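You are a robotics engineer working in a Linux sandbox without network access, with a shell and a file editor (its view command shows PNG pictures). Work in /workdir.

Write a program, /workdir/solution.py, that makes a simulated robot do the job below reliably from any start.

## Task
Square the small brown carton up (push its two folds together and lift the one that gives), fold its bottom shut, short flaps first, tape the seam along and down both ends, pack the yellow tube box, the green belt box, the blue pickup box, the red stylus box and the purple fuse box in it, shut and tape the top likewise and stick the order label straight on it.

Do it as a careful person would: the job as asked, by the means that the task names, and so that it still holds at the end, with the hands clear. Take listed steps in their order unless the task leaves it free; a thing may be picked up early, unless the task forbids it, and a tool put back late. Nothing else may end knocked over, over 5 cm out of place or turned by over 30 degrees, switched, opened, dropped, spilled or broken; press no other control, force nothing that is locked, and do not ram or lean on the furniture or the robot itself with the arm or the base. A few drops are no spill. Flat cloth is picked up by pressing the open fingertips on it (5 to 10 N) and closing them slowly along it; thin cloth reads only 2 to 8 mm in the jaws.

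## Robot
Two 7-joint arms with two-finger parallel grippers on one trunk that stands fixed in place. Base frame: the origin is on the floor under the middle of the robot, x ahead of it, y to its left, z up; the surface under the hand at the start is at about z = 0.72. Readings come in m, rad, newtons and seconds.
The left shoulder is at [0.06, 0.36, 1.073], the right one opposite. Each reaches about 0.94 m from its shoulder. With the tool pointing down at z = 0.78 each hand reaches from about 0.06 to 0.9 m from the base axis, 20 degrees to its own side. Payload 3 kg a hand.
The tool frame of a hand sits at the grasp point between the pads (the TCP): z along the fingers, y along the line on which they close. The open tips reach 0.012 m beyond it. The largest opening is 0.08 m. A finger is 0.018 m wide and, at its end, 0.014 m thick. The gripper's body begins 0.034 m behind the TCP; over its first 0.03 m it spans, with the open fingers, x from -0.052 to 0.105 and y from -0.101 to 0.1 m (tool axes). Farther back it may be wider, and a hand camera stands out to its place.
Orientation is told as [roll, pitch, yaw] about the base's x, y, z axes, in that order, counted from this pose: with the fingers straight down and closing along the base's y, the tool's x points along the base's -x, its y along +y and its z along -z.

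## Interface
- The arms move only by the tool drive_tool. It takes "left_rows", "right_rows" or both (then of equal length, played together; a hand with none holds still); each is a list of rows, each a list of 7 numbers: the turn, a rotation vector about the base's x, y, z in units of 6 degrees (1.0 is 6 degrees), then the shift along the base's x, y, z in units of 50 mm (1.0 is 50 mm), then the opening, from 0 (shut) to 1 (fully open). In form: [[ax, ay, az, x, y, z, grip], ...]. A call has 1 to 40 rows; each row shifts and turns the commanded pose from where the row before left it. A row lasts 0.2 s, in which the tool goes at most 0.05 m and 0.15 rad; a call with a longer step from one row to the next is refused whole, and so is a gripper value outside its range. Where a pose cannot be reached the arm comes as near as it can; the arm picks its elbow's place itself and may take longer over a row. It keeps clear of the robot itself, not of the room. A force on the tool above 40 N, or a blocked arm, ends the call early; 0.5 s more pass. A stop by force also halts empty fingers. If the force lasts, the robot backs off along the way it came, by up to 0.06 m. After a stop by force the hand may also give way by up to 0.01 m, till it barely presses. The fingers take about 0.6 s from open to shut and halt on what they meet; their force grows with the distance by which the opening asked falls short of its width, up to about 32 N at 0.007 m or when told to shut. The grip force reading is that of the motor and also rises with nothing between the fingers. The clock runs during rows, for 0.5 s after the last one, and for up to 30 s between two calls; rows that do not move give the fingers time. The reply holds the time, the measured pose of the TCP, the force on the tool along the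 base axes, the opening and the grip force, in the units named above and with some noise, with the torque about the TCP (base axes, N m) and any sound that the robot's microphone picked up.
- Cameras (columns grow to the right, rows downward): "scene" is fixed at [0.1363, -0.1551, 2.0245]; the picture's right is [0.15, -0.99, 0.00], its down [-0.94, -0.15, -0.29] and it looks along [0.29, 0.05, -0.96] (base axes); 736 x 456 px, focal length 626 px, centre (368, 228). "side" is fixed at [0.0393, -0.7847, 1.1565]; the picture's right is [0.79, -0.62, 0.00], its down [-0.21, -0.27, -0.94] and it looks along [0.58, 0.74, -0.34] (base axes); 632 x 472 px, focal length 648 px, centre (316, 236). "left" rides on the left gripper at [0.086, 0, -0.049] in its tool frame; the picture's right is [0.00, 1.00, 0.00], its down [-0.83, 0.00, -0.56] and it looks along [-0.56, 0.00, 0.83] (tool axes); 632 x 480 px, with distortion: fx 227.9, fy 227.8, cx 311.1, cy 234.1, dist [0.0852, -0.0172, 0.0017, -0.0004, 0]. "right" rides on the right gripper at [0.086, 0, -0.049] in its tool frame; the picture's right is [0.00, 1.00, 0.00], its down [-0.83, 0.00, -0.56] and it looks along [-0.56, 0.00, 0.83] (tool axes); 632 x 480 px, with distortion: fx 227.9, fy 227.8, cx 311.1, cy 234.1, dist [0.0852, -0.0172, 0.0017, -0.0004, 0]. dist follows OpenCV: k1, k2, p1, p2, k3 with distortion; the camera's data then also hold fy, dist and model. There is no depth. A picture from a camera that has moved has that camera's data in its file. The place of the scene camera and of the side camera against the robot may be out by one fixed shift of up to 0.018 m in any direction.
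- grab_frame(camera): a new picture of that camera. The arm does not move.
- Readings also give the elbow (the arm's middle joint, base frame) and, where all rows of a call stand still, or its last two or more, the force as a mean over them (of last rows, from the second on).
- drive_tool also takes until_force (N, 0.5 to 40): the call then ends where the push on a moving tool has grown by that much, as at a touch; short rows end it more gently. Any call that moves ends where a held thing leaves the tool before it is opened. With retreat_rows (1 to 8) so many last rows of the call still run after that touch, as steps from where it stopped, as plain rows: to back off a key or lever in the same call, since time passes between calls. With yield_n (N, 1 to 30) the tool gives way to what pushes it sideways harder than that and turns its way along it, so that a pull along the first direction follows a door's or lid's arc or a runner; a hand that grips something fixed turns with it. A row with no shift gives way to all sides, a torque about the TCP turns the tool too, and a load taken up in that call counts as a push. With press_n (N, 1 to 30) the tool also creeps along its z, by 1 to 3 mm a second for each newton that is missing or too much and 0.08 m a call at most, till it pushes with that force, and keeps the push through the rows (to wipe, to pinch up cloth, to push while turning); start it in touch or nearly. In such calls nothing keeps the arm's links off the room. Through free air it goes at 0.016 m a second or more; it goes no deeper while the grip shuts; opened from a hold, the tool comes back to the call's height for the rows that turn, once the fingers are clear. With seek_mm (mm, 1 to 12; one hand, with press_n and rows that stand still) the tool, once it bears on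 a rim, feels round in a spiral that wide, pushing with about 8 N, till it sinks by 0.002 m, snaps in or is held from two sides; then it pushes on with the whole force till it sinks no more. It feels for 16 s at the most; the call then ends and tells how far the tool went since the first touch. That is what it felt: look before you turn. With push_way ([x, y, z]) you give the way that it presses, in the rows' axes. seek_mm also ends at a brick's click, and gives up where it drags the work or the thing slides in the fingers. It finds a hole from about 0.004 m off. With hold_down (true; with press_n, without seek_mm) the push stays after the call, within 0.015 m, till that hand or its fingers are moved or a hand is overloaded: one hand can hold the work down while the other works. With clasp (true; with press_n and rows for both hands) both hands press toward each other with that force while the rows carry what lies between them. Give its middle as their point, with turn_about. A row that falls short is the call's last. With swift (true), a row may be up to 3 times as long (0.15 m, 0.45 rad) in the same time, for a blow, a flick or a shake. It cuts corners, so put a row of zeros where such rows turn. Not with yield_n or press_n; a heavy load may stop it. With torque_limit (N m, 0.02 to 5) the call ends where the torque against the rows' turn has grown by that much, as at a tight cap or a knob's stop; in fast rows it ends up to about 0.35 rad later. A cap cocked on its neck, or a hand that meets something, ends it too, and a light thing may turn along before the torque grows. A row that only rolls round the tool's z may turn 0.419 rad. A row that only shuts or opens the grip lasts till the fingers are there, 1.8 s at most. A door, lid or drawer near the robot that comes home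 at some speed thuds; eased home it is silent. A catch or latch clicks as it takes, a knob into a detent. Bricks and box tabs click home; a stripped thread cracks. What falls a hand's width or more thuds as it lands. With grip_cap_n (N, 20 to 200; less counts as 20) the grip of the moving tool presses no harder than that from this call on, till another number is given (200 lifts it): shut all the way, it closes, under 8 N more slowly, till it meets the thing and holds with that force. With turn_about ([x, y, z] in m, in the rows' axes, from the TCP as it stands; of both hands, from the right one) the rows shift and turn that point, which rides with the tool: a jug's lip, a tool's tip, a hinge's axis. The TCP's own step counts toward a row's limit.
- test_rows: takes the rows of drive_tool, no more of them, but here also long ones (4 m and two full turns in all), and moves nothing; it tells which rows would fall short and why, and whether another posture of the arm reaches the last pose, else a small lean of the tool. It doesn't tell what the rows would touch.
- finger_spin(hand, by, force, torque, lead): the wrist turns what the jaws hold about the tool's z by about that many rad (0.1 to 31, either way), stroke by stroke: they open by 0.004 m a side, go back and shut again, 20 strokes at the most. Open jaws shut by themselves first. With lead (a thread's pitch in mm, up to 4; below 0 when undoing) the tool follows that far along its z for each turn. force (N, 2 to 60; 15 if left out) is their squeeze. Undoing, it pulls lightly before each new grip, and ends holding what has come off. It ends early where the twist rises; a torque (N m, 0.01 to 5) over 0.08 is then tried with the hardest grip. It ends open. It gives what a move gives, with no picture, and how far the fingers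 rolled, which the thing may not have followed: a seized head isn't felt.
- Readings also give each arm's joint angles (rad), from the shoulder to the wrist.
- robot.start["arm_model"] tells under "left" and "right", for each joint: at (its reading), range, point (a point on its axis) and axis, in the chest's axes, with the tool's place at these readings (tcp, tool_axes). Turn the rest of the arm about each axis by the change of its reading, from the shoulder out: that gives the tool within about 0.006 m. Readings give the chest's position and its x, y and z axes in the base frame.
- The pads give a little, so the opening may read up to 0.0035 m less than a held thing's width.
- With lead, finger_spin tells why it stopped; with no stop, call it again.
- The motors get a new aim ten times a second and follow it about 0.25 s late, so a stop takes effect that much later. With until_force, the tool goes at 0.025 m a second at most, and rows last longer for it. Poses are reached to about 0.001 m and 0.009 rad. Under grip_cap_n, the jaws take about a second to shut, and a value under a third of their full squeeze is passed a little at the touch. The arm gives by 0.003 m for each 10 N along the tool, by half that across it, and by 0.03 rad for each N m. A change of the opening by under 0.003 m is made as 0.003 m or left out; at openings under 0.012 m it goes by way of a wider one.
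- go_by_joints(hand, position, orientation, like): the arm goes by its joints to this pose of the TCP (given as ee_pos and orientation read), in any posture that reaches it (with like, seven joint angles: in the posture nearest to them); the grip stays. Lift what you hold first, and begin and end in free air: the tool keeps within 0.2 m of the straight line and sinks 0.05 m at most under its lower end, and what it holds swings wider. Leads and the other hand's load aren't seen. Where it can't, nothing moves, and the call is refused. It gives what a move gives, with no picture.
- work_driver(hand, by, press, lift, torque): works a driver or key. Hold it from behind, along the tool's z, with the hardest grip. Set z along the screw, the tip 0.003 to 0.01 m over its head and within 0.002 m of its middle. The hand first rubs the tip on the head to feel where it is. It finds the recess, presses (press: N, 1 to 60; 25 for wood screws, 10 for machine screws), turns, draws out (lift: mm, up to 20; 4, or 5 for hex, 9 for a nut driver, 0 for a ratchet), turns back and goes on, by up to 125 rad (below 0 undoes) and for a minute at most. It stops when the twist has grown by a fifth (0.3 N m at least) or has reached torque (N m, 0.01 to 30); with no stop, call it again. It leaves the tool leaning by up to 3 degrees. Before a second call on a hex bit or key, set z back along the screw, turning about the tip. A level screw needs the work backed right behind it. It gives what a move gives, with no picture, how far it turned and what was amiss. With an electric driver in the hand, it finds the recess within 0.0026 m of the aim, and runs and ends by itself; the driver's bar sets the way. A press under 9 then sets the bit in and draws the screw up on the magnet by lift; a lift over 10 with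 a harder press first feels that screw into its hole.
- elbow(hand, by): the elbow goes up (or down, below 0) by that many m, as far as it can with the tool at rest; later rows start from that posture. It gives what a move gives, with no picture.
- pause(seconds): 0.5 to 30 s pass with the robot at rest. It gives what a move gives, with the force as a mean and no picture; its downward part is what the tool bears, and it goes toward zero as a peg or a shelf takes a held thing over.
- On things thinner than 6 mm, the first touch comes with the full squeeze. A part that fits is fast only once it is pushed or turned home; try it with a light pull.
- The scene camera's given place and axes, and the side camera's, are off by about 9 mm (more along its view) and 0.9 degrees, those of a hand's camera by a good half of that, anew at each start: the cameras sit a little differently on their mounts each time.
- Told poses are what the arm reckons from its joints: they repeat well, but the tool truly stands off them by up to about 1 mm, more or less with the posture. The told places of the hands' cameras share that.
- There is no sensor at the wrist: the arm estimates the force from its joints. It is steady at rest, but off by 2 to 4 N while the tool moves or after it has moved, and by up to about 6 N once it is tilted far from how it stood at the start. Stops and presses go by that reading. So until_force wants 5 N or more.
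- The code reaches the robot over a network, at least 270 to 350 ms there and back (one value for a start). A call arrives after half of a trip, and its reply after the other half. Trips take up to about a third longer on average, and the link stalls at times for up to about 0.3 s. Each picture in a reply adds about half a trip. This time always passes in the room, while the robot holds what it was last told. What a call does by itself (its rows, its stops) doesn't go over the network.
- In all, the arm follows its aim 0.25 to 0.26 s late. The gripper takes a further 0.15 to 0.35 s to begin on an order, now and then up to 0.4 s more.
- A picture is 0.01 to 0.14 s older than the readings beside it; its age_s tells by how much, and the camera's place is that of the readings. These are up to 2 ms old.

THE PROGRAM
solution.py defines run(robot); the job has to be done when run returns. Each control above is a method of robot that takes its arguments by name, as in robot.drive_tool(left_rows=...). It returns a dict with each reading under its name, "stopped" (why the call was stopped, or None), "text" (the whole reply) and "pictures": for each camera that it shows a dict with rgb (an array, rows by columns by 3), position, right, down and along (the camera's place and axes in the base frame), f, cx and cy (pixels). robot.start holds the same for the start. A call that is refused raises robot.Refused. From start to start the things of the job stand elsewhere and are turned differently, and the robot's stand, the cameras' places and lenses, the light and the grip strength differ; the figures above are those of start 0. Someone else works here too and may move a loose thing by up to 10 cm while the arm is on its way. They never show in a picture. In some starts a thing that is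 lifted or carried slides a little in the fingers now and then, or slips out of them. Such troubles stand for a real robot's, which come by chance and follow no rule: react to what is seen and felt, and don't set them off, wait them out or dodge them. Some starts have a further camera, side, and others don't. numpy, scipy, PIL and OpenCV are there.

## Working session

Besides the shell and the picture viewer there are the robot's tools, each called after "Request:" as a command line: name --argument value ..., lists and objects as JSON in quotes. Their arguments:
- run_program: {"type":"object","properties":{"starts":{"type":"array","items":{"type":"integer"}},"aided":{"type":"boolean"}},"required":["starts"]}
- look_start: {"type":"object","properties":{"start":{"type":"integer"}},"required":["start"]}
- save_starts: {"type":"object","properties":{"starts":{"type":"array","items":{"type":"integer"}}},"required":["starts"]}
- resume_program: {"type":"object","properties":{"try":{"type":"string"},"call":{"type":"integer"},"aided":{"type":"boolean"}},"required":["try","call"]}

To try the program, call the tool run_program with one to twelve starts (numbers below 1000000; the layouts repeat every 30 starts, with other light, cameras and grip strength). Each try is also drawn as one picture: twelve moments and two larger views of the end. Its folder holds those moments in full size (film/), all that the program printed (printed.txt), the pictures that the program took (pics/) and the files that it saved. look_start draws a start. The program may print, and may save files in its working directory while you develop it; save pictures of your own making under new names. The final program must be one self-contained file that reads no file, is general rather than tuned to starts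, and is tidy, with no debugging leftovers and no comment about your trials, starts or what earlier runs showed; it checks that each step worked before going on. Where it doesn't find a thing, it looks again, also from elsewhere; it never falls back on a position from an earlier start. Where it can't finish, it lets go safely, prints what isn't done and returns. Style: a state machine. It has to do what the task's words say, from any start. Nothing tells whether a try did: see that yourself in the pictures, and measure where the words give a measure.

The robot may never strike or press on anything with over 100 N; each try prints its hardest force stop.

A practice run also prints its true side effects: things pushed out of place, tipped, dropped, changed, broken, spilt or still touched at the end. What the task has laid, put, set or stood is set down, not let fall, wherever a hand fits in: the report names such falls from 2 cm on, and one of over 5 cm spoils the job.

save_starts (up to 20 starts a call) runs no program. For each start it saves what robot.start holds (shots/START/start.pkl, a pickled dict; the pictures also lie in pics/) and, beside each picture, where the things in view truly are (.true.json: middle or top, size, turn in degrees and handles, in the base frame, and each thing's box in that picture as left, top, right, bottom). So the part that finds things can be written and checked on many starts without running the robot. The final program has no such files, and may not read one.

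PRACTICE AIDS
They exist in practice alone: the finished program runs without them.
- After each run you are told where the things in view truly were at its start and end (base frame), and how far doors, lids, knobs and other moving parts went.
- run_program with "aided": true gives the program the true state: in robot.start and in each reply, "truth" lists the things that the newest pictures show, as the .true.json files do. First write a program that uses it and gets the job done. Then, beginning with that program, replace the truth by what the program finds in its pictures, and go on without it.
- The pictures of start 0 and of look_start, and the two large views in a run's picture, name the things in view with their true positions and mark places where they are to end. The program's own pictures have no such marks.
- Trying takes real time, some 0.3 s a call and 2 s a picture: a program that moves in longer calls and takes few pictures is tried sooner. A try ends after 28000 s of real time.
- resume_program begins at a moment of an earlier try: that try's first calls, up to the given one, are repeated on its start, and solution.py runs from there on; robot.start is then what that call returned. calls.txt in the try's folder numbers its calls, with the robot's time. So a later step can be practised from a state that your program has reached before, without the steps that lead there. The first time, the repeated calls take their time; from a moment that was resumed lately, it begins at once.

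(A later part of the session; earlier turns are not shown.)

View /workdir/v/a.png

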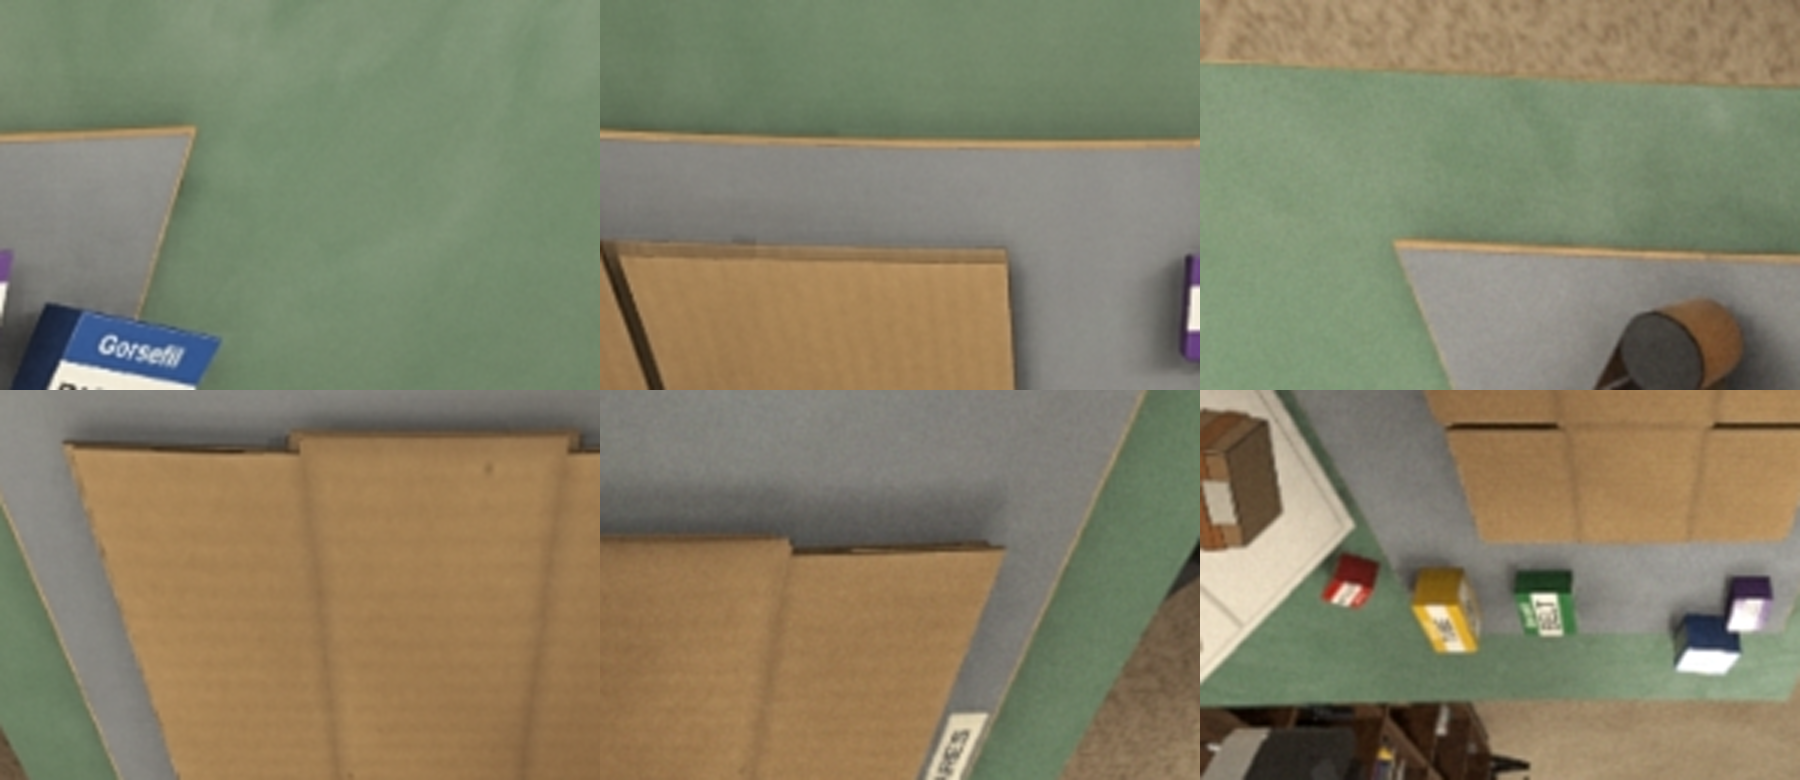

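```bash
cd /workdir; ls; wc -l src/*.py dev/*.py; cat build.sh; cat src/00_head.py src/10_arms.py
```

```text
__pycache__
build.sh
dev
k
pics
runs
shots
solution.py
src
start0
tools
v
    91 src/00_head.py
   195 src/10_arms.py
   108 src/20_things.py
     5 src/30_eyes.py
   111 src/40_grasps.py
   198 src/50_paths.py
   596 src/60_job.py
    67 dev/bk.py
    39 dev/body.py
    32 dev/cam.py
     9 dev/data.py
    92 dev/h_log.py
     2 dev/h_opt.py
    71 dev/h_rehearse.py
     2 dev/h_resume.py
    31 dev/h_t1.py
    51 dev/h_truth.py
    47 dev/kin.py
   391 dev/lib.py
  1316 dev/prog.py
     8 dev/resume.py
     7 dev/truth.py
    18 dev/wdet.py
    87 dev/wsearch.py
    20 dev/wshow.py
  3594 total
#!/bin/bash
# build.sh [dev hook files...] -> solution.py ; prog.py is always the plain program
cd /workdir; cat src/[0-6]*.py > dev/prog.py; cat dev/prog.py "$@" > solution.py; python3 -m py_compile solution.py
"""Erect, pack, tape and label a small carton with two arms.

The job is a state machine. After each action both hand cameras look at the carton, a model of it
is fitted to the pictures, and what is seen decides the next state. Lengths are in metres, angles
in degrees, and places in the robot's base frame unless told otherwise.
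"""
import itertools
import math
from collections import Counter
from dataclasses import dataclass, replace

import cv2
import numpy as np
from scipy.spatial.transform import Rotation

HANDS = ("left", "right")
X, Y, Z = np.eye(3)
TABLE_TOP, BOARD_TOP = 0.72, 0.73


# ------------------------------------------------------------------------------------ geometry

def vec(*values):
    return np.array(values, float)


def unit(v):
    return v / np.linalg.norm(v)


def sincos(angle):
    return math.sin(math.radians(angle)), math.cos(math.radians(angle))


def azimuth(angle):
    """The level unit vector at this angle from the base's x axis."""
    s, c = sincos(angle)
    return vec(c, s, 0)


def bearing(v):
    """The angle of a vector about the vertical."""
    return math.degrees(math.atan2(v[1], v[0]))


def wrap(angle, period=360):
    return (angle + period / 2) % period - period / 2


def turn(rotvec):
    """The matrix of a rotation vector in radians."""
    return cv2.Rodrigues(np.asarray(rotvec, float))[0]


def rot(axis, angle):
    return turn(unit(axis) * math.radians(angle))


def rotvec(R):
    return Rotation.from_matrix(R).as_rotvec()


def frame(z, x):
    """Right-handed axes with this z, and with x as near as can be to the one given."""
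    z = unit(z)
    x = unit(x - z * (x @ z))
    return np.column_stack([x, np.cross(z, x), z])


CORNERS = np.array(list(itertools.product((-1, 1), repeat=3)), float)


@dataclass
class Block:
    """A cuboid, or just a frame: middle, axes (as columns) and edge lengths."""
    p: np.ndarray
    R: np.ndarray
    size: np.ndarray = None

    def point(self, x, y, z):
        return self.p + self.R @ vec(x, y, z)

    def corners(self):
        return self.p + (CORNERS * self.size / 2) @ self.R.T

    def distance(self, points):
        """Distance of each point from the surface, negative inside."""
        d = np.abs((points - self.p) @ self.R) - self.size / 2
        return np.linalg.norm(np.maximum(d, 0), axis=-1) + np.minimum(d.max(axis=-1), 0)


# ---------------------------------------------------------------------------------------- arms

OPEN, SHUT = 0.08, 0.0
FAST, SLOW, GENTLE = 0.24, 0.1, 0.02    # tool speeds in m/s
FINGER_TIP = 0.012                      # beyond the grasp point
FINGER_EDGE = 0.009                     # half a finger's width
ROW_TIME, ROW_TURN, ROWS_PER_CALL = 0.2, 0.145, 40
PLAIN_POSTURE = [0.0, 0.0, 0.0, 2.2, 0.0, 0.9, 0.0]
ELBOW_AHEAD = [1.2, 0.6, 0.2, 2.1, -1.6, 1.3, 0.8]      # for the left hand pointing forward


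class Trouble(Exception):
    """A step did not go as it should."""


class OutOfReach(Trouble):
    """An arm could not follow its path."""


@dataclass
class Pose:
    """An aim for one hand, the speed to it, and the time to stay there."""
    p: np.ndarray
    R: np.ndarray
    opening: float = None
    speed: float = FAST
    wait: float = 0.0

    def __add__(self, shift):
        return replace(self, p=self.p + shift)

    def __sub__(self, shift):
        return replace(self, p=self.p - shift)

    def but(self, **changes):
        return replace(self, **changes)

    def back(self, distance):
        """The pose drawn back along the fingers."""
        return self - self.R[:, 2] * distance

    def at_height(self, z):
        return self + Z * (z - self.p[2])


def tip(point, R, opening=None, x=0.0, y=0.0, **how):
    """The pose that puts the spot (x, y) of the fingertips' plane on a point."""
    return Pose(point - R @ vec(x, y, FINGER_TIP), R, opening, **how)


def downward(camera_side, lean=0):
    """Axes of a hand that points down and leans toward the side on which its camera is."""
    s, c = sincos(lean)
    return frame(-Z * c - camera_side * s, camera_side)


def heading(hand, R):
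    """The turn of a hand about the vertical, counted the way its wrist can go."""
    middle = -60 if hand == "left" else 60
    return middle + wrap(bearing(-R[:, 0]) - middle)


class Arms:
    """Drives the hands through lists of poses and keeps the latest readings."""

    def __init__(self, robot):
        self.robot = robot
        self.reading = dict(robot.start)
        self.aim = {}
        self.heard = ""         # the sounds during the last move
        for hand in HANDS:
            squeezing = self.reading[hand + "_grasp_force"] > 5
            self.aim[hand] = self.pose(hand).but(opening=SHUT if squeezing else self.width(hand))

    def pose(self, hand):
        R = Rotation.from_euler("xyz", self.reading[hand + "_orientation"]).as_matrix()
        return Pose(vec(*self.reading[hand + "_ee_pos"]), R @ downward(-X))

    def width(self, hand):
        return self.reading[hand + "_gripper_width"]

    def force(self, hand):
        return vec(*self.reading[hand + "_wrist_force"])

    def settle(self, *hands):
        """Count the next rows from the measured pose; only for hands that touch nothing."""
        for hand in hands:
            self.aim[hand] = self.pose(hand).but(opening=self.aim[hand].opening)

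    def move(self, left=None, right=None, **options):
        """Play the paths side by side; None in a path keeps that hand where it is.

        Returns True if a touch asked for by until_force ended the move.
        """
        paths = {hand: path for hand, path in zip(HANDS, (left, right)) if path}
        rows, goal = self._rows(paths)
        self.heard = ""
        for first in range(0, len(rows[next(iter(paths))]), ROWS_PER_CALL):
            last = first + ROWS_PER_CALL
            part = {hand + "_rows": rows[hand][first:last] for hand in paths}
            reply = self._call(self.robot.drive_tool, **part, **options)
            missed = "out of reach" in reply["text"] and any(
                np.linalg.norm(self.aim[hand].p + np.sum(rows[hand][:last], axis=0)[3:6] * 0.05
                               - self.pose(hand).p) > 0.008 for hand in paths)
            if reply["stopped"] or missed:
                for hand in paths:
                    squeezing = self.reading[hand + "_grasp_force"] > 5
                    self.aim[hand].opening = SHUT if squeezing else self.width(hand)
                self.settle(*paths)
                if "until_force" in options and "as was asked" in str(reply["stopped"]):
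                    return True
                raise Trouble(reply["stopped"]) if reply["stopped"] else OutOfReach(
                    "a pose was out of reach")
        self.aim.update(goal)
        return False

    def travel(self, left=None, right=None):
        """Take empty hands through free air, and leave their arms in a plain posture."""
        poses = {hand: pose for hand, pose in zip(HANDS, (left, right)) if pose}
        try:
            self.move(**{hand: [pose] for hand, pose in poses.items()})
        except OutOfReach:
            pass
        for hand, pose in poses.items():
            joints = self.reading[hand + "_joint angles"]
            wound = abs(joints[2]) > 1.6 or abs(joints[4]) > 1.8 or joints[5] < 0.1
            if wound or np.linalg.norm(self.pose(hand).p - pose.p) > 0.01:
                self.unwind(hand, pose)
        self.settle(*poses)

    def reaches(self, hand, path):
        """Whether the hand can follow a path from where it is."""
        rows = self._rows({hand: path})[0][hand][:ROWS_PER_CALL]
        try:
            return "every row is in reach" in self.robot.test_rows(**{hand + "_rows": rows})["text"]
        except self.robot.Refused:
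            return False

    def unwind(self, hand, pose, like=PLAIN_POSTURE):
        """Go through free air to a pose, with the joints as near as can be to given angles."""
        angles = Rotation.from_matrix(pose.R @ downward(-X).T).as_euler("xyz")
        self._call(self.robot.go_by_joints, hand=hand, position=pose.p.tolist(),
                   orientation=angles.tolist(), like=like)
        self.settle(hand)

    def _call(self, control, **arguments):
        try:
            reply = control(**arguments)
        except self.robot.Refused as refusal:
            raise Trouble(f"a move was refused: {refusal}") from refusal
        self.reading.update(reply)
        self.heard += "".join(line for line in reply["text"].splitlines() if line.startswith("heard"))
        return reply

    def _rows(self, paths):
        """The rows for some paths, and the aims at which they end."""
        now = {hand: self.aim[hand] for hand in paths}
        rows = {hand: [] for hand in paths}
        for goals in itertools.zip_longest(*paths.values()):
            legs = {hand: Leg(hand, now[hand], goal or now[hand].but(wait=0))
                    for hand, goal in zip(paths, goals)}
            count = max(leg.count for leg in legs.values())
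            still = round(max(leg.goal.wait for leg in legs.values()) / ROW_TIME)
            for hand, leg in legs.items():
                rows[hand] += leg.rows(count, still)
                now[hand] = leg.goal.but(speed=FAST, wait=0)
        return rows, now


class Leg:
    """The straight way of one hand from a pose to the next."""

    def __init__(self, hand, start, goal):
        self.start = start
        self.goal = goal if goal.opening is not None else goal.but(opening=start.opening)
        self.shift = goal.p - start.p
        self.swing = np.zeros(3)
        if max(start.R[2, 2], goal.R[2, 2]) < -0.7:
            swing = heading(hand, goal.R) - heading(hand, start.R)
            if abs(swing) > 120:        # the shortest turn may be one that the wrist cannot make
                self.swing = Z * math.radians(swing)
        self.rest = rotvec(turn(-self.swing) @ goal.R @ start.R.T)
        angle = np.linalg.norm(self.swing + self.rest)
        self.count = max(1, math.ceil(np.linalg.norm(self.shift) / (goal.speed * ROW_TIME) - 1e-6),
                         math.ceil(angle / ROW_TURN))

    def rows(self, count, still):
        grip = float(np.clip(self.goal.opening / OPEN, 0, 1))
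        turned = [turn(self.swing * f) @ turn(self.rest * f) for f in np.linspace(0, 1, count + 1)]
        shift = (self.shift / count / 0.05).tolist()
        rows = [(np.degrees(rotvec(b @ a.T)) / 6).round(9).tolist() + shift + [grip]
                for a, b in zip(turned, turned[1:])]
        return rows + [[0.0] * 6 + [grip]] * still
```

```bash
cd /workdir; cat src/20_things.py src/30_eyes.py src/40_grasps.py
```

```text
# -------------------------------------------------------------------------------------- things

LENGTH, WIDTH, HEIGHT = 0.2, 0.135, 0.086   # of the carton, between its creases
CARD, FLAP = 0.0035, 0.068
LONG_HINGE, SHORT_HINGE = 0.069, 0.102      # the flaps' hinges, from the carton's middle
SHORT_DROP = 0.004                          # the short flaps hinge lower than the long ones

# How the carton's own axes (across the seam, along it, toward the end in work) lie at yaw 0.
POSTURES = {"lying": rot(Y, -90), "inverted": np.eye(3), "on end": rot(X, -90),
            "upright": np.eye(3)}


@dataclass
class Carton:
    """The carton as last seen. Flat, it is a lying carton with a skew of nearly 90 degrees.

    The flaps are those of the end in work, in the order near, far, left, right: 0 is straight
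    up, 90 shut and -90 spread outward.
    """
    posture: str
    x: float
    y: float
    yaw: float
    skew: float = 0.0
    flaps: tuple = (0.0, 0.0, 0.0, 0.0)

    @property
    def R(self):
        return rot(Z, self.yaw) @ POSTURES[self.posture]

    @property
    def middle(self):
        above_board = {"lying": CARD + WIDTH / 2 * sincos(self.skew)[1],
                       "inverted": FLAP + HEIGHT / 2 + 0.0005,
                       "on end": LENGTH / 2 + CARD + 0.0005,
                       "upright": HEIGHT / 2 + 0.002}[self.posture]
        return vec(self.x, self.y, BOARD_TOP + above_board)

    @property
    def left(self):
        return azimuth(self.yaw + (90 if self.posture == "lying" else 0))

    @property
    def near(self):
        return np.cross(Z, self.left)

    @property
    def rim(self):
        """Height of the long flaps' hinges while the carton stands."""
        return self.middle[2] + HEIGHT / 2

    def point(self, left=0.0, near=0.0, up=0.0):
        """A point counted from the middle of the rim."""
        return vec(self.x, self.y, self.rim + up) + self.left * left + self.near * near

    def panels(self):
        """Walls and flaps, as blocks."""
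        s, c = sincos(self.skew)
        slant, middle, R = vec(c, -s, 0), self.middle, self.R
        below = 0.0 if self.posture in ("lying", "inverted") else 90.0
        blocks = []
        for k, angle in enumerate(self.flaps):
            side = 1 - 2 * (k % 2)
            if k < 2:
                crease, outward = Y * LENGTH / 2, np.cross(Z, slant)
                span, half_height = WIDTH, HEIGHT / 2 - SHORT_DROP
            else:
                crease, outward, span, half_height = slant * WIDTH / 2, X, LENGTH, HEIGHT / 2
            outward = outward * side
            wall, along = crease * side + outward * CARD / 2, np.cross(Z, outward)
            blocks.append(Block(middle + R @ wall, R @ frame(Z, along),
                                vec(span + CARD, CARD, 2 * half_height)))
            for end, bend in ((1, angle), (-1, below)):
                s, c = sincos(bend)
                way = Z * end * c - outward * s
                centre = wall + Z * end * half_height + way * FLAP / 2
                blocks.append(Block(middle + R @ centre, R @ frame(way, along),
                                    vec(span - CARD, CARD, FLAP)))
        return blocks


@dataclass
class Item:
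    """A box to pack and its place in the carton."""
    size: tuple         # along the seam, across it and upward when packed
    near: float         # its middle, along the seam
    left: float         # and across it
    base: float = 0.0   # height of the box that it lies on


ITEMS = {
    "yellow tube box": Item((0.085, 0.034, 0.034), -0.050, 0.008),
    "green belt box": Item((0.075, 0.045, 0.022), -0.050, 0.008, base=0.034),
    "blue pickup box": Item((0.048, 0.048, 0.034), 0.057, 0.004),
    "red stylus box": Item((0.030, 0.036, 0.026), 0.012, -0.012),
    "purple fuse box": Item((0.055, 0.030, 0.022), 0.057, 0.004, base=0.034),
}
BOARD_SIZE = vec(0.33, 0.78, BOARD_TOP - TABLE_TOP)


def furniture(board):
    """The fixed things that a hand has to keep off, given the frame of the board's top."""
    return [Block(board.point(0, 0, -0.005), board.R, BOARD_SIZE),
            Block(board.point(0.2, 0, -0.03), board.R, vec(0.84, 1.3, 0.04)),            # table
            Block(board.point(0.101, -0.208, 0.0375), board.R, vec(0.118, 0.12, 0.075)),  # feeder
            Block(board.point(0.275, 0, 0.121), board.R @ rot(Y, 35), vec(0.012, 0.42, 0.32))]


class Eyes:
    def __init__(self, robot):
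        self.robot = robot


# -------------------------------------------------------------------------------------- grasps

LEFT_SHOULDER = vec(0.06, 0.36, 1.073)
SPARE_OPENING = 0.018


def surface_points(middle, size, spacing=0.012):
    """Points all over a block that lies along the axes."""
    grids = [np.linspace(-s / 2, s / 2, max(2, int(s / spacing) + 1)) for s in size]
    points = np.array(list(itertools.product(*grids)))
    return points[np.isclose(np.abs(points), np.divide(size, 2)).any(axis=1)] + middle


HAND_POINTS = np.vstack([
    surface_points((0, 0, -0.05), (0.042, 0.204, 0.032)),
    surface_points((0, 0, -0.1), (0.06, 0.204, 0.068), 0.02),
    surface_points((-0.041, 0, -0.062), (0.022, 0.04, 0.048)),
    surface_points((0.093, 0, -0.06), (0.036, 0.036, 0.036)),
    surface_points((0, 0, -0.2), (0.1, 0.1, 0.14), 0.03)])
FINGER_POINTS = np.vstack([surface_points((0, 0.007, 0), (0.018, 0.014, 0.024), 0.007),
                           surface_points((0, 0.0135, -0.023), (0.018, 0.027, 0.022), 0.009)])


def clearance(pose, obstacles):
    """How far the hand stays from the obstacles, at a pose and on its way there and away."""
    finger = FINGER_POINTS + Y * pose.opening / 2
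    points = np.vstack([HAND_POINTS, finger, finger * vec(1, -1, 1)]) @ pose.R.T
    places = (pose, pose.back(0.025), pose.back(0.06), pose + Z * 0.03)
    points = np.vstack([points + place.p for place in places])
    return min(block.distance(points).min() for block in obstacles)


def stretch(pose):
    """How far from the shoulder the left wrist has to be for a pose."""
    wrist = pose.back(0.207).p - LEFT_SHOULDER
    along = wrist @ pose.R[:, 2]
    return math.hypot(along, np.linalg.norm(wrist - along * pose.R[:, 2]) - 0.088)


def effort(pose, obstacles):
    """How awkward a pose is for the left hand, or None if it cannot be taken."""
    if max(stretch(pose), stretch(pose + Z * 0.1)) > 0.705:
        return None
    twist = abs(heading("left", pose.R) + 60 - bearing(pose.p - LEFT_SHOULDER))
    room = clearance(pose, obstacles)
    if twist > 150 or room < 0.002:
        return None
    return twist / 180 + max(0, stretch(pose) - 0.66) * 20 + max(0, 0.008 - room) * 200


def topside(box):
    """The same box with its axes renamed so that z points upward."""
    up = int(np.argmax(np.abs(box.R[2])))
    order = [(up + 1) % 3, (up + 2) % 3, up]
    flip = np.sign(box.R[2, up])
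    return Block(box.p, box.R[:, order] * vec(flip, 1, flip), box.size[order])


@dataclass
class Grip:
    """A way to hold a box, told in the box's own axes so that it holds wherever the box is."""
    quarter_turns: int
    depth: float
    offset: float = 0.0     # of the fingers from the box's middle, toward the camera
    pitch: float = 0.0
    roll: float = 0.0

    def width(self, box):
        return box.size[1 - self.quarter_turns % 2]

    def pose(self, box):
        R = box.R @ downward(azimuth(90 * self.quarter_turns))
        point = box.point(0, 0, box.size[2] / 2 - self.depth) + R[:, 0] * self.offset
        R = R @ rot(Y, self.pitch) @ rot(X, self.roll)
        return tip(point, R, self.width(box) + SPARE_OPENING)


def packing_reach(item):
    """Where along the seam the hand goes for an item, clear of both standing short flaps."""
    return math.copysign(np.clip(abs(item.near), 0.017, 0.043), item.near)


def packing_grips(box, item):
    """The grips with which a box can go straight into its place."""
    if abs(box.size[2] - item.size[2]) > 0.002:
        return []
    depth = 0.012 if item.base else 0.007 + (item.size[2] - 0.026) / 2
    offset = abs(item.near) - abs(packing_reach(item))
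    grips = [Grip(k, depth, offset) for k in range(4)]
    return [grip for grip in grips if abs(grip.width(box) - item.size[1]) < 0.002]


def moving_grips(box):
    """All grips with which a box can be put somewhere else."""
    grips = []
    for k, pitch, roll in itertools.product(range(4), (0, -18, 18, -35, 35), (0, -10, 10, -20, 20)):
        grip = Grip(k, 0.0, 0.0, pitch, roll)
        grip.depth = (0.008 if roll else 0.012) + grip.width(box) / 2 * abs(sincos(roll)[0])
        if grip.width(box) < OPEN - SPARE_OPENING:
            grips.append(grip)
    return grips


def ranked(grips, box, obstacles):
    """The grips that the left hand can take, the easiest first."""
    costs = [(effort(grip.pose(box), obstacles), grip) for grip in grips]
    costs = [(cost + abs(grip.pitch) / 40 + abs(grip.roll) / 12, grip)
             for cost, grip in costs if cost is not None]
    return [grip for _, grip in sorted(costs, key=lambda pair: pair[0])]
```

```bash
cd /workdir; cat src/50_paths.py
```

```text
# --------------------------------------------------------------------------------------- paths

def lookout(carton, side, distance=0.15):
    """The pose from which the hand on one side (1 left, -1 right) sees the whole carton."""
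    point = carton.point(side * distance)
    point[2] = max(0.98, 2 * carton.middle[2] - BOARD_TOP + (0.135 if carton.posture == "inverted"
                                                             else 0.2))
    return Pose(point, downward(carton.left * side, 20 + (distance - 0.15) * 60), OPEN)


def carried(pose, start, end, R=np.eye(3), **how):
    """The pose of a hand that has taken a point of what it holds elsewhere and turned it by R."""
    return Pose(end + R @ (pose.p - start), R @ pose.R, **how)


def squaring_paths(carton):
    """Both hands push the folds together, the right one lifts its fold and bends it past square.

    Card springs back, so the fold is held well beyond the square for a while.
    """
    Q, begin = rot(Z, carton.yaw), max(2.0, 90 - carton.skew)
    fold = vec(carton.x, carton.y, BOARD_TOP) - Q @ Y * (LENGTH + WIDTH * sincos(begin)[1]) / 2

    def squeeze(angle):
        return np.interp(angle, [5, 10, 20, 40, 70], [0.0105, 0.007, 0.004, 0.002, 0.001])

    def pusher(angle, push):
        lean, z = np.clip(angle - 16, 0, 42), np.interp(angle, [20, 50], [0.0025, 0.0035])
        s, c = sincos(lean)
        heel = min(2 * FINGER_EDGE, (0.0065 - z) / max(s, 1e-6)) * c
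        y = LENGTH + WIDTH * sincos(angle)[1] + heel - push
        return tip(fold + Q @ vec(0, y, z), Q @ downward(-Y, -lean), SHUT, x=-FINGER_EDGE)

    def pad(y, z, roll):
        R = Q @ rot(X, roll) @ downward(-X)
        return tip(fold + Q @ vec(-0.015, y, CARD + z), R, OPEN, y=-OPEN / 2)

    def lifter(angle, push):
        y = push - np.interp(angle, [2, 70], [0, 0.002])
        return pad(y, WIDTH * sincos(angle)[0] - 0.0017, 12)

    def bender(angle, up):
        s, c = sincos(angle)
        return pad(WIDTH * (sincos(max(73, begin + 3))[1] - c), WIDTH * s + up, 3)

    left, right = ([pose + Z * 0.1, pose + Z * 0.012, pose.but(speed=0.02)]
                   for pose in (pusher(begin, -0.005), lifter(begin, -0.005)))
    for angle in [begin] + [a for a in (5, 8, 12, 16, 20, 25, 30, 40, 50, 60, 70) if a > begin]:
        speed = GENTLE if angle == begin else 0.03
        left.append(pusher(angle, squeeze(angle)).but(speed=speed, wait=0.4 * (angle == begin)))
        right.append(lifter(angle, squeeze(angle)).but(speed=speed))
    last, first = left[-1].but(wait=0, speed=FAST), max(76, begin + 6)
    left += [last + Q @ vec(0, y, z) for y, z in ((0.005, 0), (0.014, 0.01), (0.03, 0.04),
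                                                  (0.06, 0.09), (0.08, 0.16))]
    right += [bender(first, -0.005).but(speed=0.015, wait=0.4),
              bender(first + 4, -0.0055).but(speed=GENTLE), bender(92, -0.006).but(speed=0.06)]
    right += [bender(angle, up).but(speed=SLOW)
              for angle, up in ((102, -0.005), (112, -0.004), (124, -0.003))]
    right += [bender(133, -0.002).but(speed=GENTLE, wait=4.0)]
    right += [bender(angle, up).but(speed=SLOW) for angle, up in (
        (125, 0.002), (110, 0.004), (100, 0.008), (90, 0.02), (85, 0.05))]
    return left, right


def short_flap_path(carton, side, end, peak, hold):
    """Fingertips drag a short flap (end 1 near, -1 far) inward by its edge and on past level."""
    along = azimuth(carton.yaw - carton.skew) * side
    inward = -end * side * np.cross(Z, along)
    hinge = carton.point(0, end * SHORT_HINGE, -SHORT_DROP) + along * 0.03
    begin = carton.flaps[(1 - end) // 2]

    def at(reach, up, **how):
        return tip(hinge + inward * reach + Z * up, downward(along, -12), SHUT, **how)

    def arc(angle, **how):
        s, c = sincos(angle)
        if angle > 90:
            return at(0.048 * s + 0.014, 0.048 * c + 0.002, **how)
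        press = np.interp(angle, [40, 70], [0.003, 0])
        return at(FLAP * s - 0.006, FLAP * c + 0.002 - press, **how)

    path = [arc(begin) + Z * 0.04, arc(begin) + Z * 0.011, arc(begin, speed=GENTLE)]
    path += [arc(angle, speed=0.09) for angle in range(-15, 106, 15) if begin + 5 < angle < peak]
    return path + [arc(peak, speed=0.09, wait=hold), arc(100, speed=SLOW), arc(90, speed=SLOW),
                   at(0.058, 0.03, speed=0.15), at(0.058, 0.105)]


def long_flap_push(carton, side, angle, near, radius=0.056, gap=0.0, speed=SLOW):
    """The pose in which a hand leans on the outside of a long flap that stands at this angle."""
    outward, (s, c) = carton.left * side, sincos(angle)
    lean = np.interp(angle, [0, 45], [35, 42])
    way, normal, R = Z * c - outward * s, outward * c + Z * s, downward(outward, lean)
    hinge = carton.point(side * LONG_HINGE, near)
    if angle < -lean:       # the flap's edge rests on the side of the fingers
        if side < 0:        # turned, so that the low camera keeps off the label feeder
            R = rot(Z, np.interp(angle, [-70, -36], [min(0, 82 - carton.yaw), 0])) @ R
        point = hinge + way * FLAP + normal * 0.002 + outward * gap + R[:, 2] * (FLAP - radius)
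        leading = -0.014 * np.sign(round(R[:, 1] @ outward, 3))
        return tip(point, R, SHUT, x=-FINGER_EDGE, y=leading, speed=speed)
    edge = -FINGER_EDGE if angle < 90 - lean else FINGER_EDGE
    return tip(hinge + way * radius + normal * (0.002 + gap), R, 0.028, x=edge, speed=speed)


def sweeping_path(carton, side, end, near):
    """A hand comes in behind a long flap and sweeps it up to an angle; near(angle) tells where."""
    begin = max(-100, carton.flaps[2 + (1 - side) // 2] - 22)
    start = long_flap_push(carton, side, begin, near(begin), gap=0.012 if begin < -50 else 0.004)
    angles = [a for a in (-100, -85, -70, -55, -36, -20, 0, 20, 40) if begin <= a < end] + [end]
    return ([(start + carton.left * side * 0.03 + Z * 0.1).but(speed=FAST),
             (start + carton.left * side * 0.015 + Z * 0.04).but(speed=0.15), start.but(speed=0.08)]
            + [long_flap_push(carton, side, angle, near(angle)) for angle in angles])


def long_flap_drag(carton, side, angle, down=0.0, speed=0.07):
    """Fingertips on the edge of a long flap: dragging it so does not topple an empty carton."""
    s, c = sincos(angle)
    inward = -carton.left * side
    down += np.interp(angle, [0, 20, 45, 70], [0.0055, 0.005, 0.003, 0])
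    hinge = carton.point(side * LONG_HINGE, 0.075 if side > 0 else -0.045, -down)
    if side > 0:
        point = hinge + inward * 0.069 * s + Z * (0.069 * c + 0.002 * s)
        return tip(point, downward(carton.near, 10), SHUT, x=FINGER_EDGE, speed=speed)
    R = downward(-inward, np.interp(angle, [0, 45], [22, 42]))
    if angle < 48:
        return tip(hinge + 0.069 * (inward * s + Z * c), R, SHUT, x=-0.002, speed=speed)
    point = hinge + 0.058 * (inward * s + Z * c) + 0.002 * (Z * s - inward * c)
    return tip(point, R, SHUT, x=FINGER_EDGE, speed=speed)


def dragging_path(carton, side, end):
    """A hand comes down on the edge of a long flap and drags it inward to an angle."""
    begin = min(45, carton.flaps[2 + (1 - side) // 2])
    start = long_flap_drag(carton, side, begin, speed=GENTLE)
    return ([(start + carton.left * side * 0.03 + Z * 0.06).but(speed=FAST),
             (start + Z * 0.03).but(speed=0.15), (start + Z * 0.014).but(speed=0.08),
             start.but(wait=0.2)]
            + [long_flap_drag(carton, side, angle) for angle in (8, 15, 30, 45, 60, 75, 90)
               if begin < angle <= end])


def seam_pin(carton, angle, up=0.0, **how):
    """The left hand with one finger on the left long flap; at 90 degrees it pins both flaps."""
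    s, c = sincos(angle)
    opening = np.interp(angle, [0, 60], [OPEN, 0.048])
    point = carton.point(LONG_HINGE - 0.045 * s + 0.002 * c - opening / 2, 0.078,
                         0.045 * c + 0.002 * s + up)
    return tip(point, downward(carton.near, 10), opening, x=FINGER_EDGE, **how)


def side_pin(carton, up, **how):
    """The left hand on the shut carton, clear of the gun's way."""
    return tip(carton.point(0.052, 0, 0.002 + up), downward(carton.left, 45), OPEN, x=FINGER_EDGE,
               **how)


def spreading_path(carton, side):
    """A hand reaches into the carton and bends a long flap far outward, so that it stays level."""
    outward = carton.left * side

    def at(angle, gap=0.0, up=0.0, **how):
        s, c = sincos(angle)
        lean = np.interp(angle, [10, 70], [25, 10])
        radius = np.interp(angle, [0, 45], [0.053, 0.045])
        point = (carton.point(side * LONG_HINGE, 0.02, up) + radius * (outward * s + Z * c)
                 + (0.002 + gap) * (Z * s - outward * c))
        edge = FINGER_EDGE if angle < 90 + lean else -FINGER_EDGE
        return tip(point, downward(outward, lean), SHUT, x=edge, **how)

    begin = min(0, -carton.flaps[2 + (1 - side) // 2])
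    return ([at(0, -0.06, 0.1), at(begin, 0.016, 0.05), at(begin, 0.016, speed=SLOW)]
            + [at(angle, speed=0.09) for angle in (begin, 15, 30, 45, 60, 80, 99, 101, 120, 135)]
            + [at(147, speed=0.09, wait=4.0), at(120, speed=0.15), at(101, speed=0.15),
               at(99, 0.01, speed=0.15), at(99, 0.04, speed=0.15), at(99, 0.04, 0.1)])


ROLLER = vec(0.17, 0.0345, 0.015)      # the axle of the gun's roller, in the tool's axes
END_WALL = LENGTH / 2 + CARD + 0.012    # where that axle is when the roller touches an end


def gun_lifting(grasp):
    """The hand raises the gun's handle while the board bears its head, till it hangs steeply.

    Lifted level, the gun would swivel between the pads.
    """
    path = []
    for angle in (4, 10, 18, 27, 35):
        s, c = sincos(angle)
        path.append(Pose(grasp.p + Z * (0.178 * s + 0.044 * (c - 1)), grasp.R @ rot(Y, -angle),
                         speed=SLOW))
    return path


def gun_pose(carton, slide, near, up, slope, speed=0.05, wait=0.0):
    """The right hand with the gun's roller at a place over the seam and its handle at a slope."""
    s, c = sincos(slope)
    R = frame(carton.left, -(carton.near * c + Z * s))
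    R = rot(Z, -carton.skew * np.interp(up, [-0.01, 0.005], [1, 0])) @ R   # flat on the end walls
    return Pose(carton.point(0, near, up + 0.002) - R @ (ROLLER + slide), R, None, speed, wait)
```

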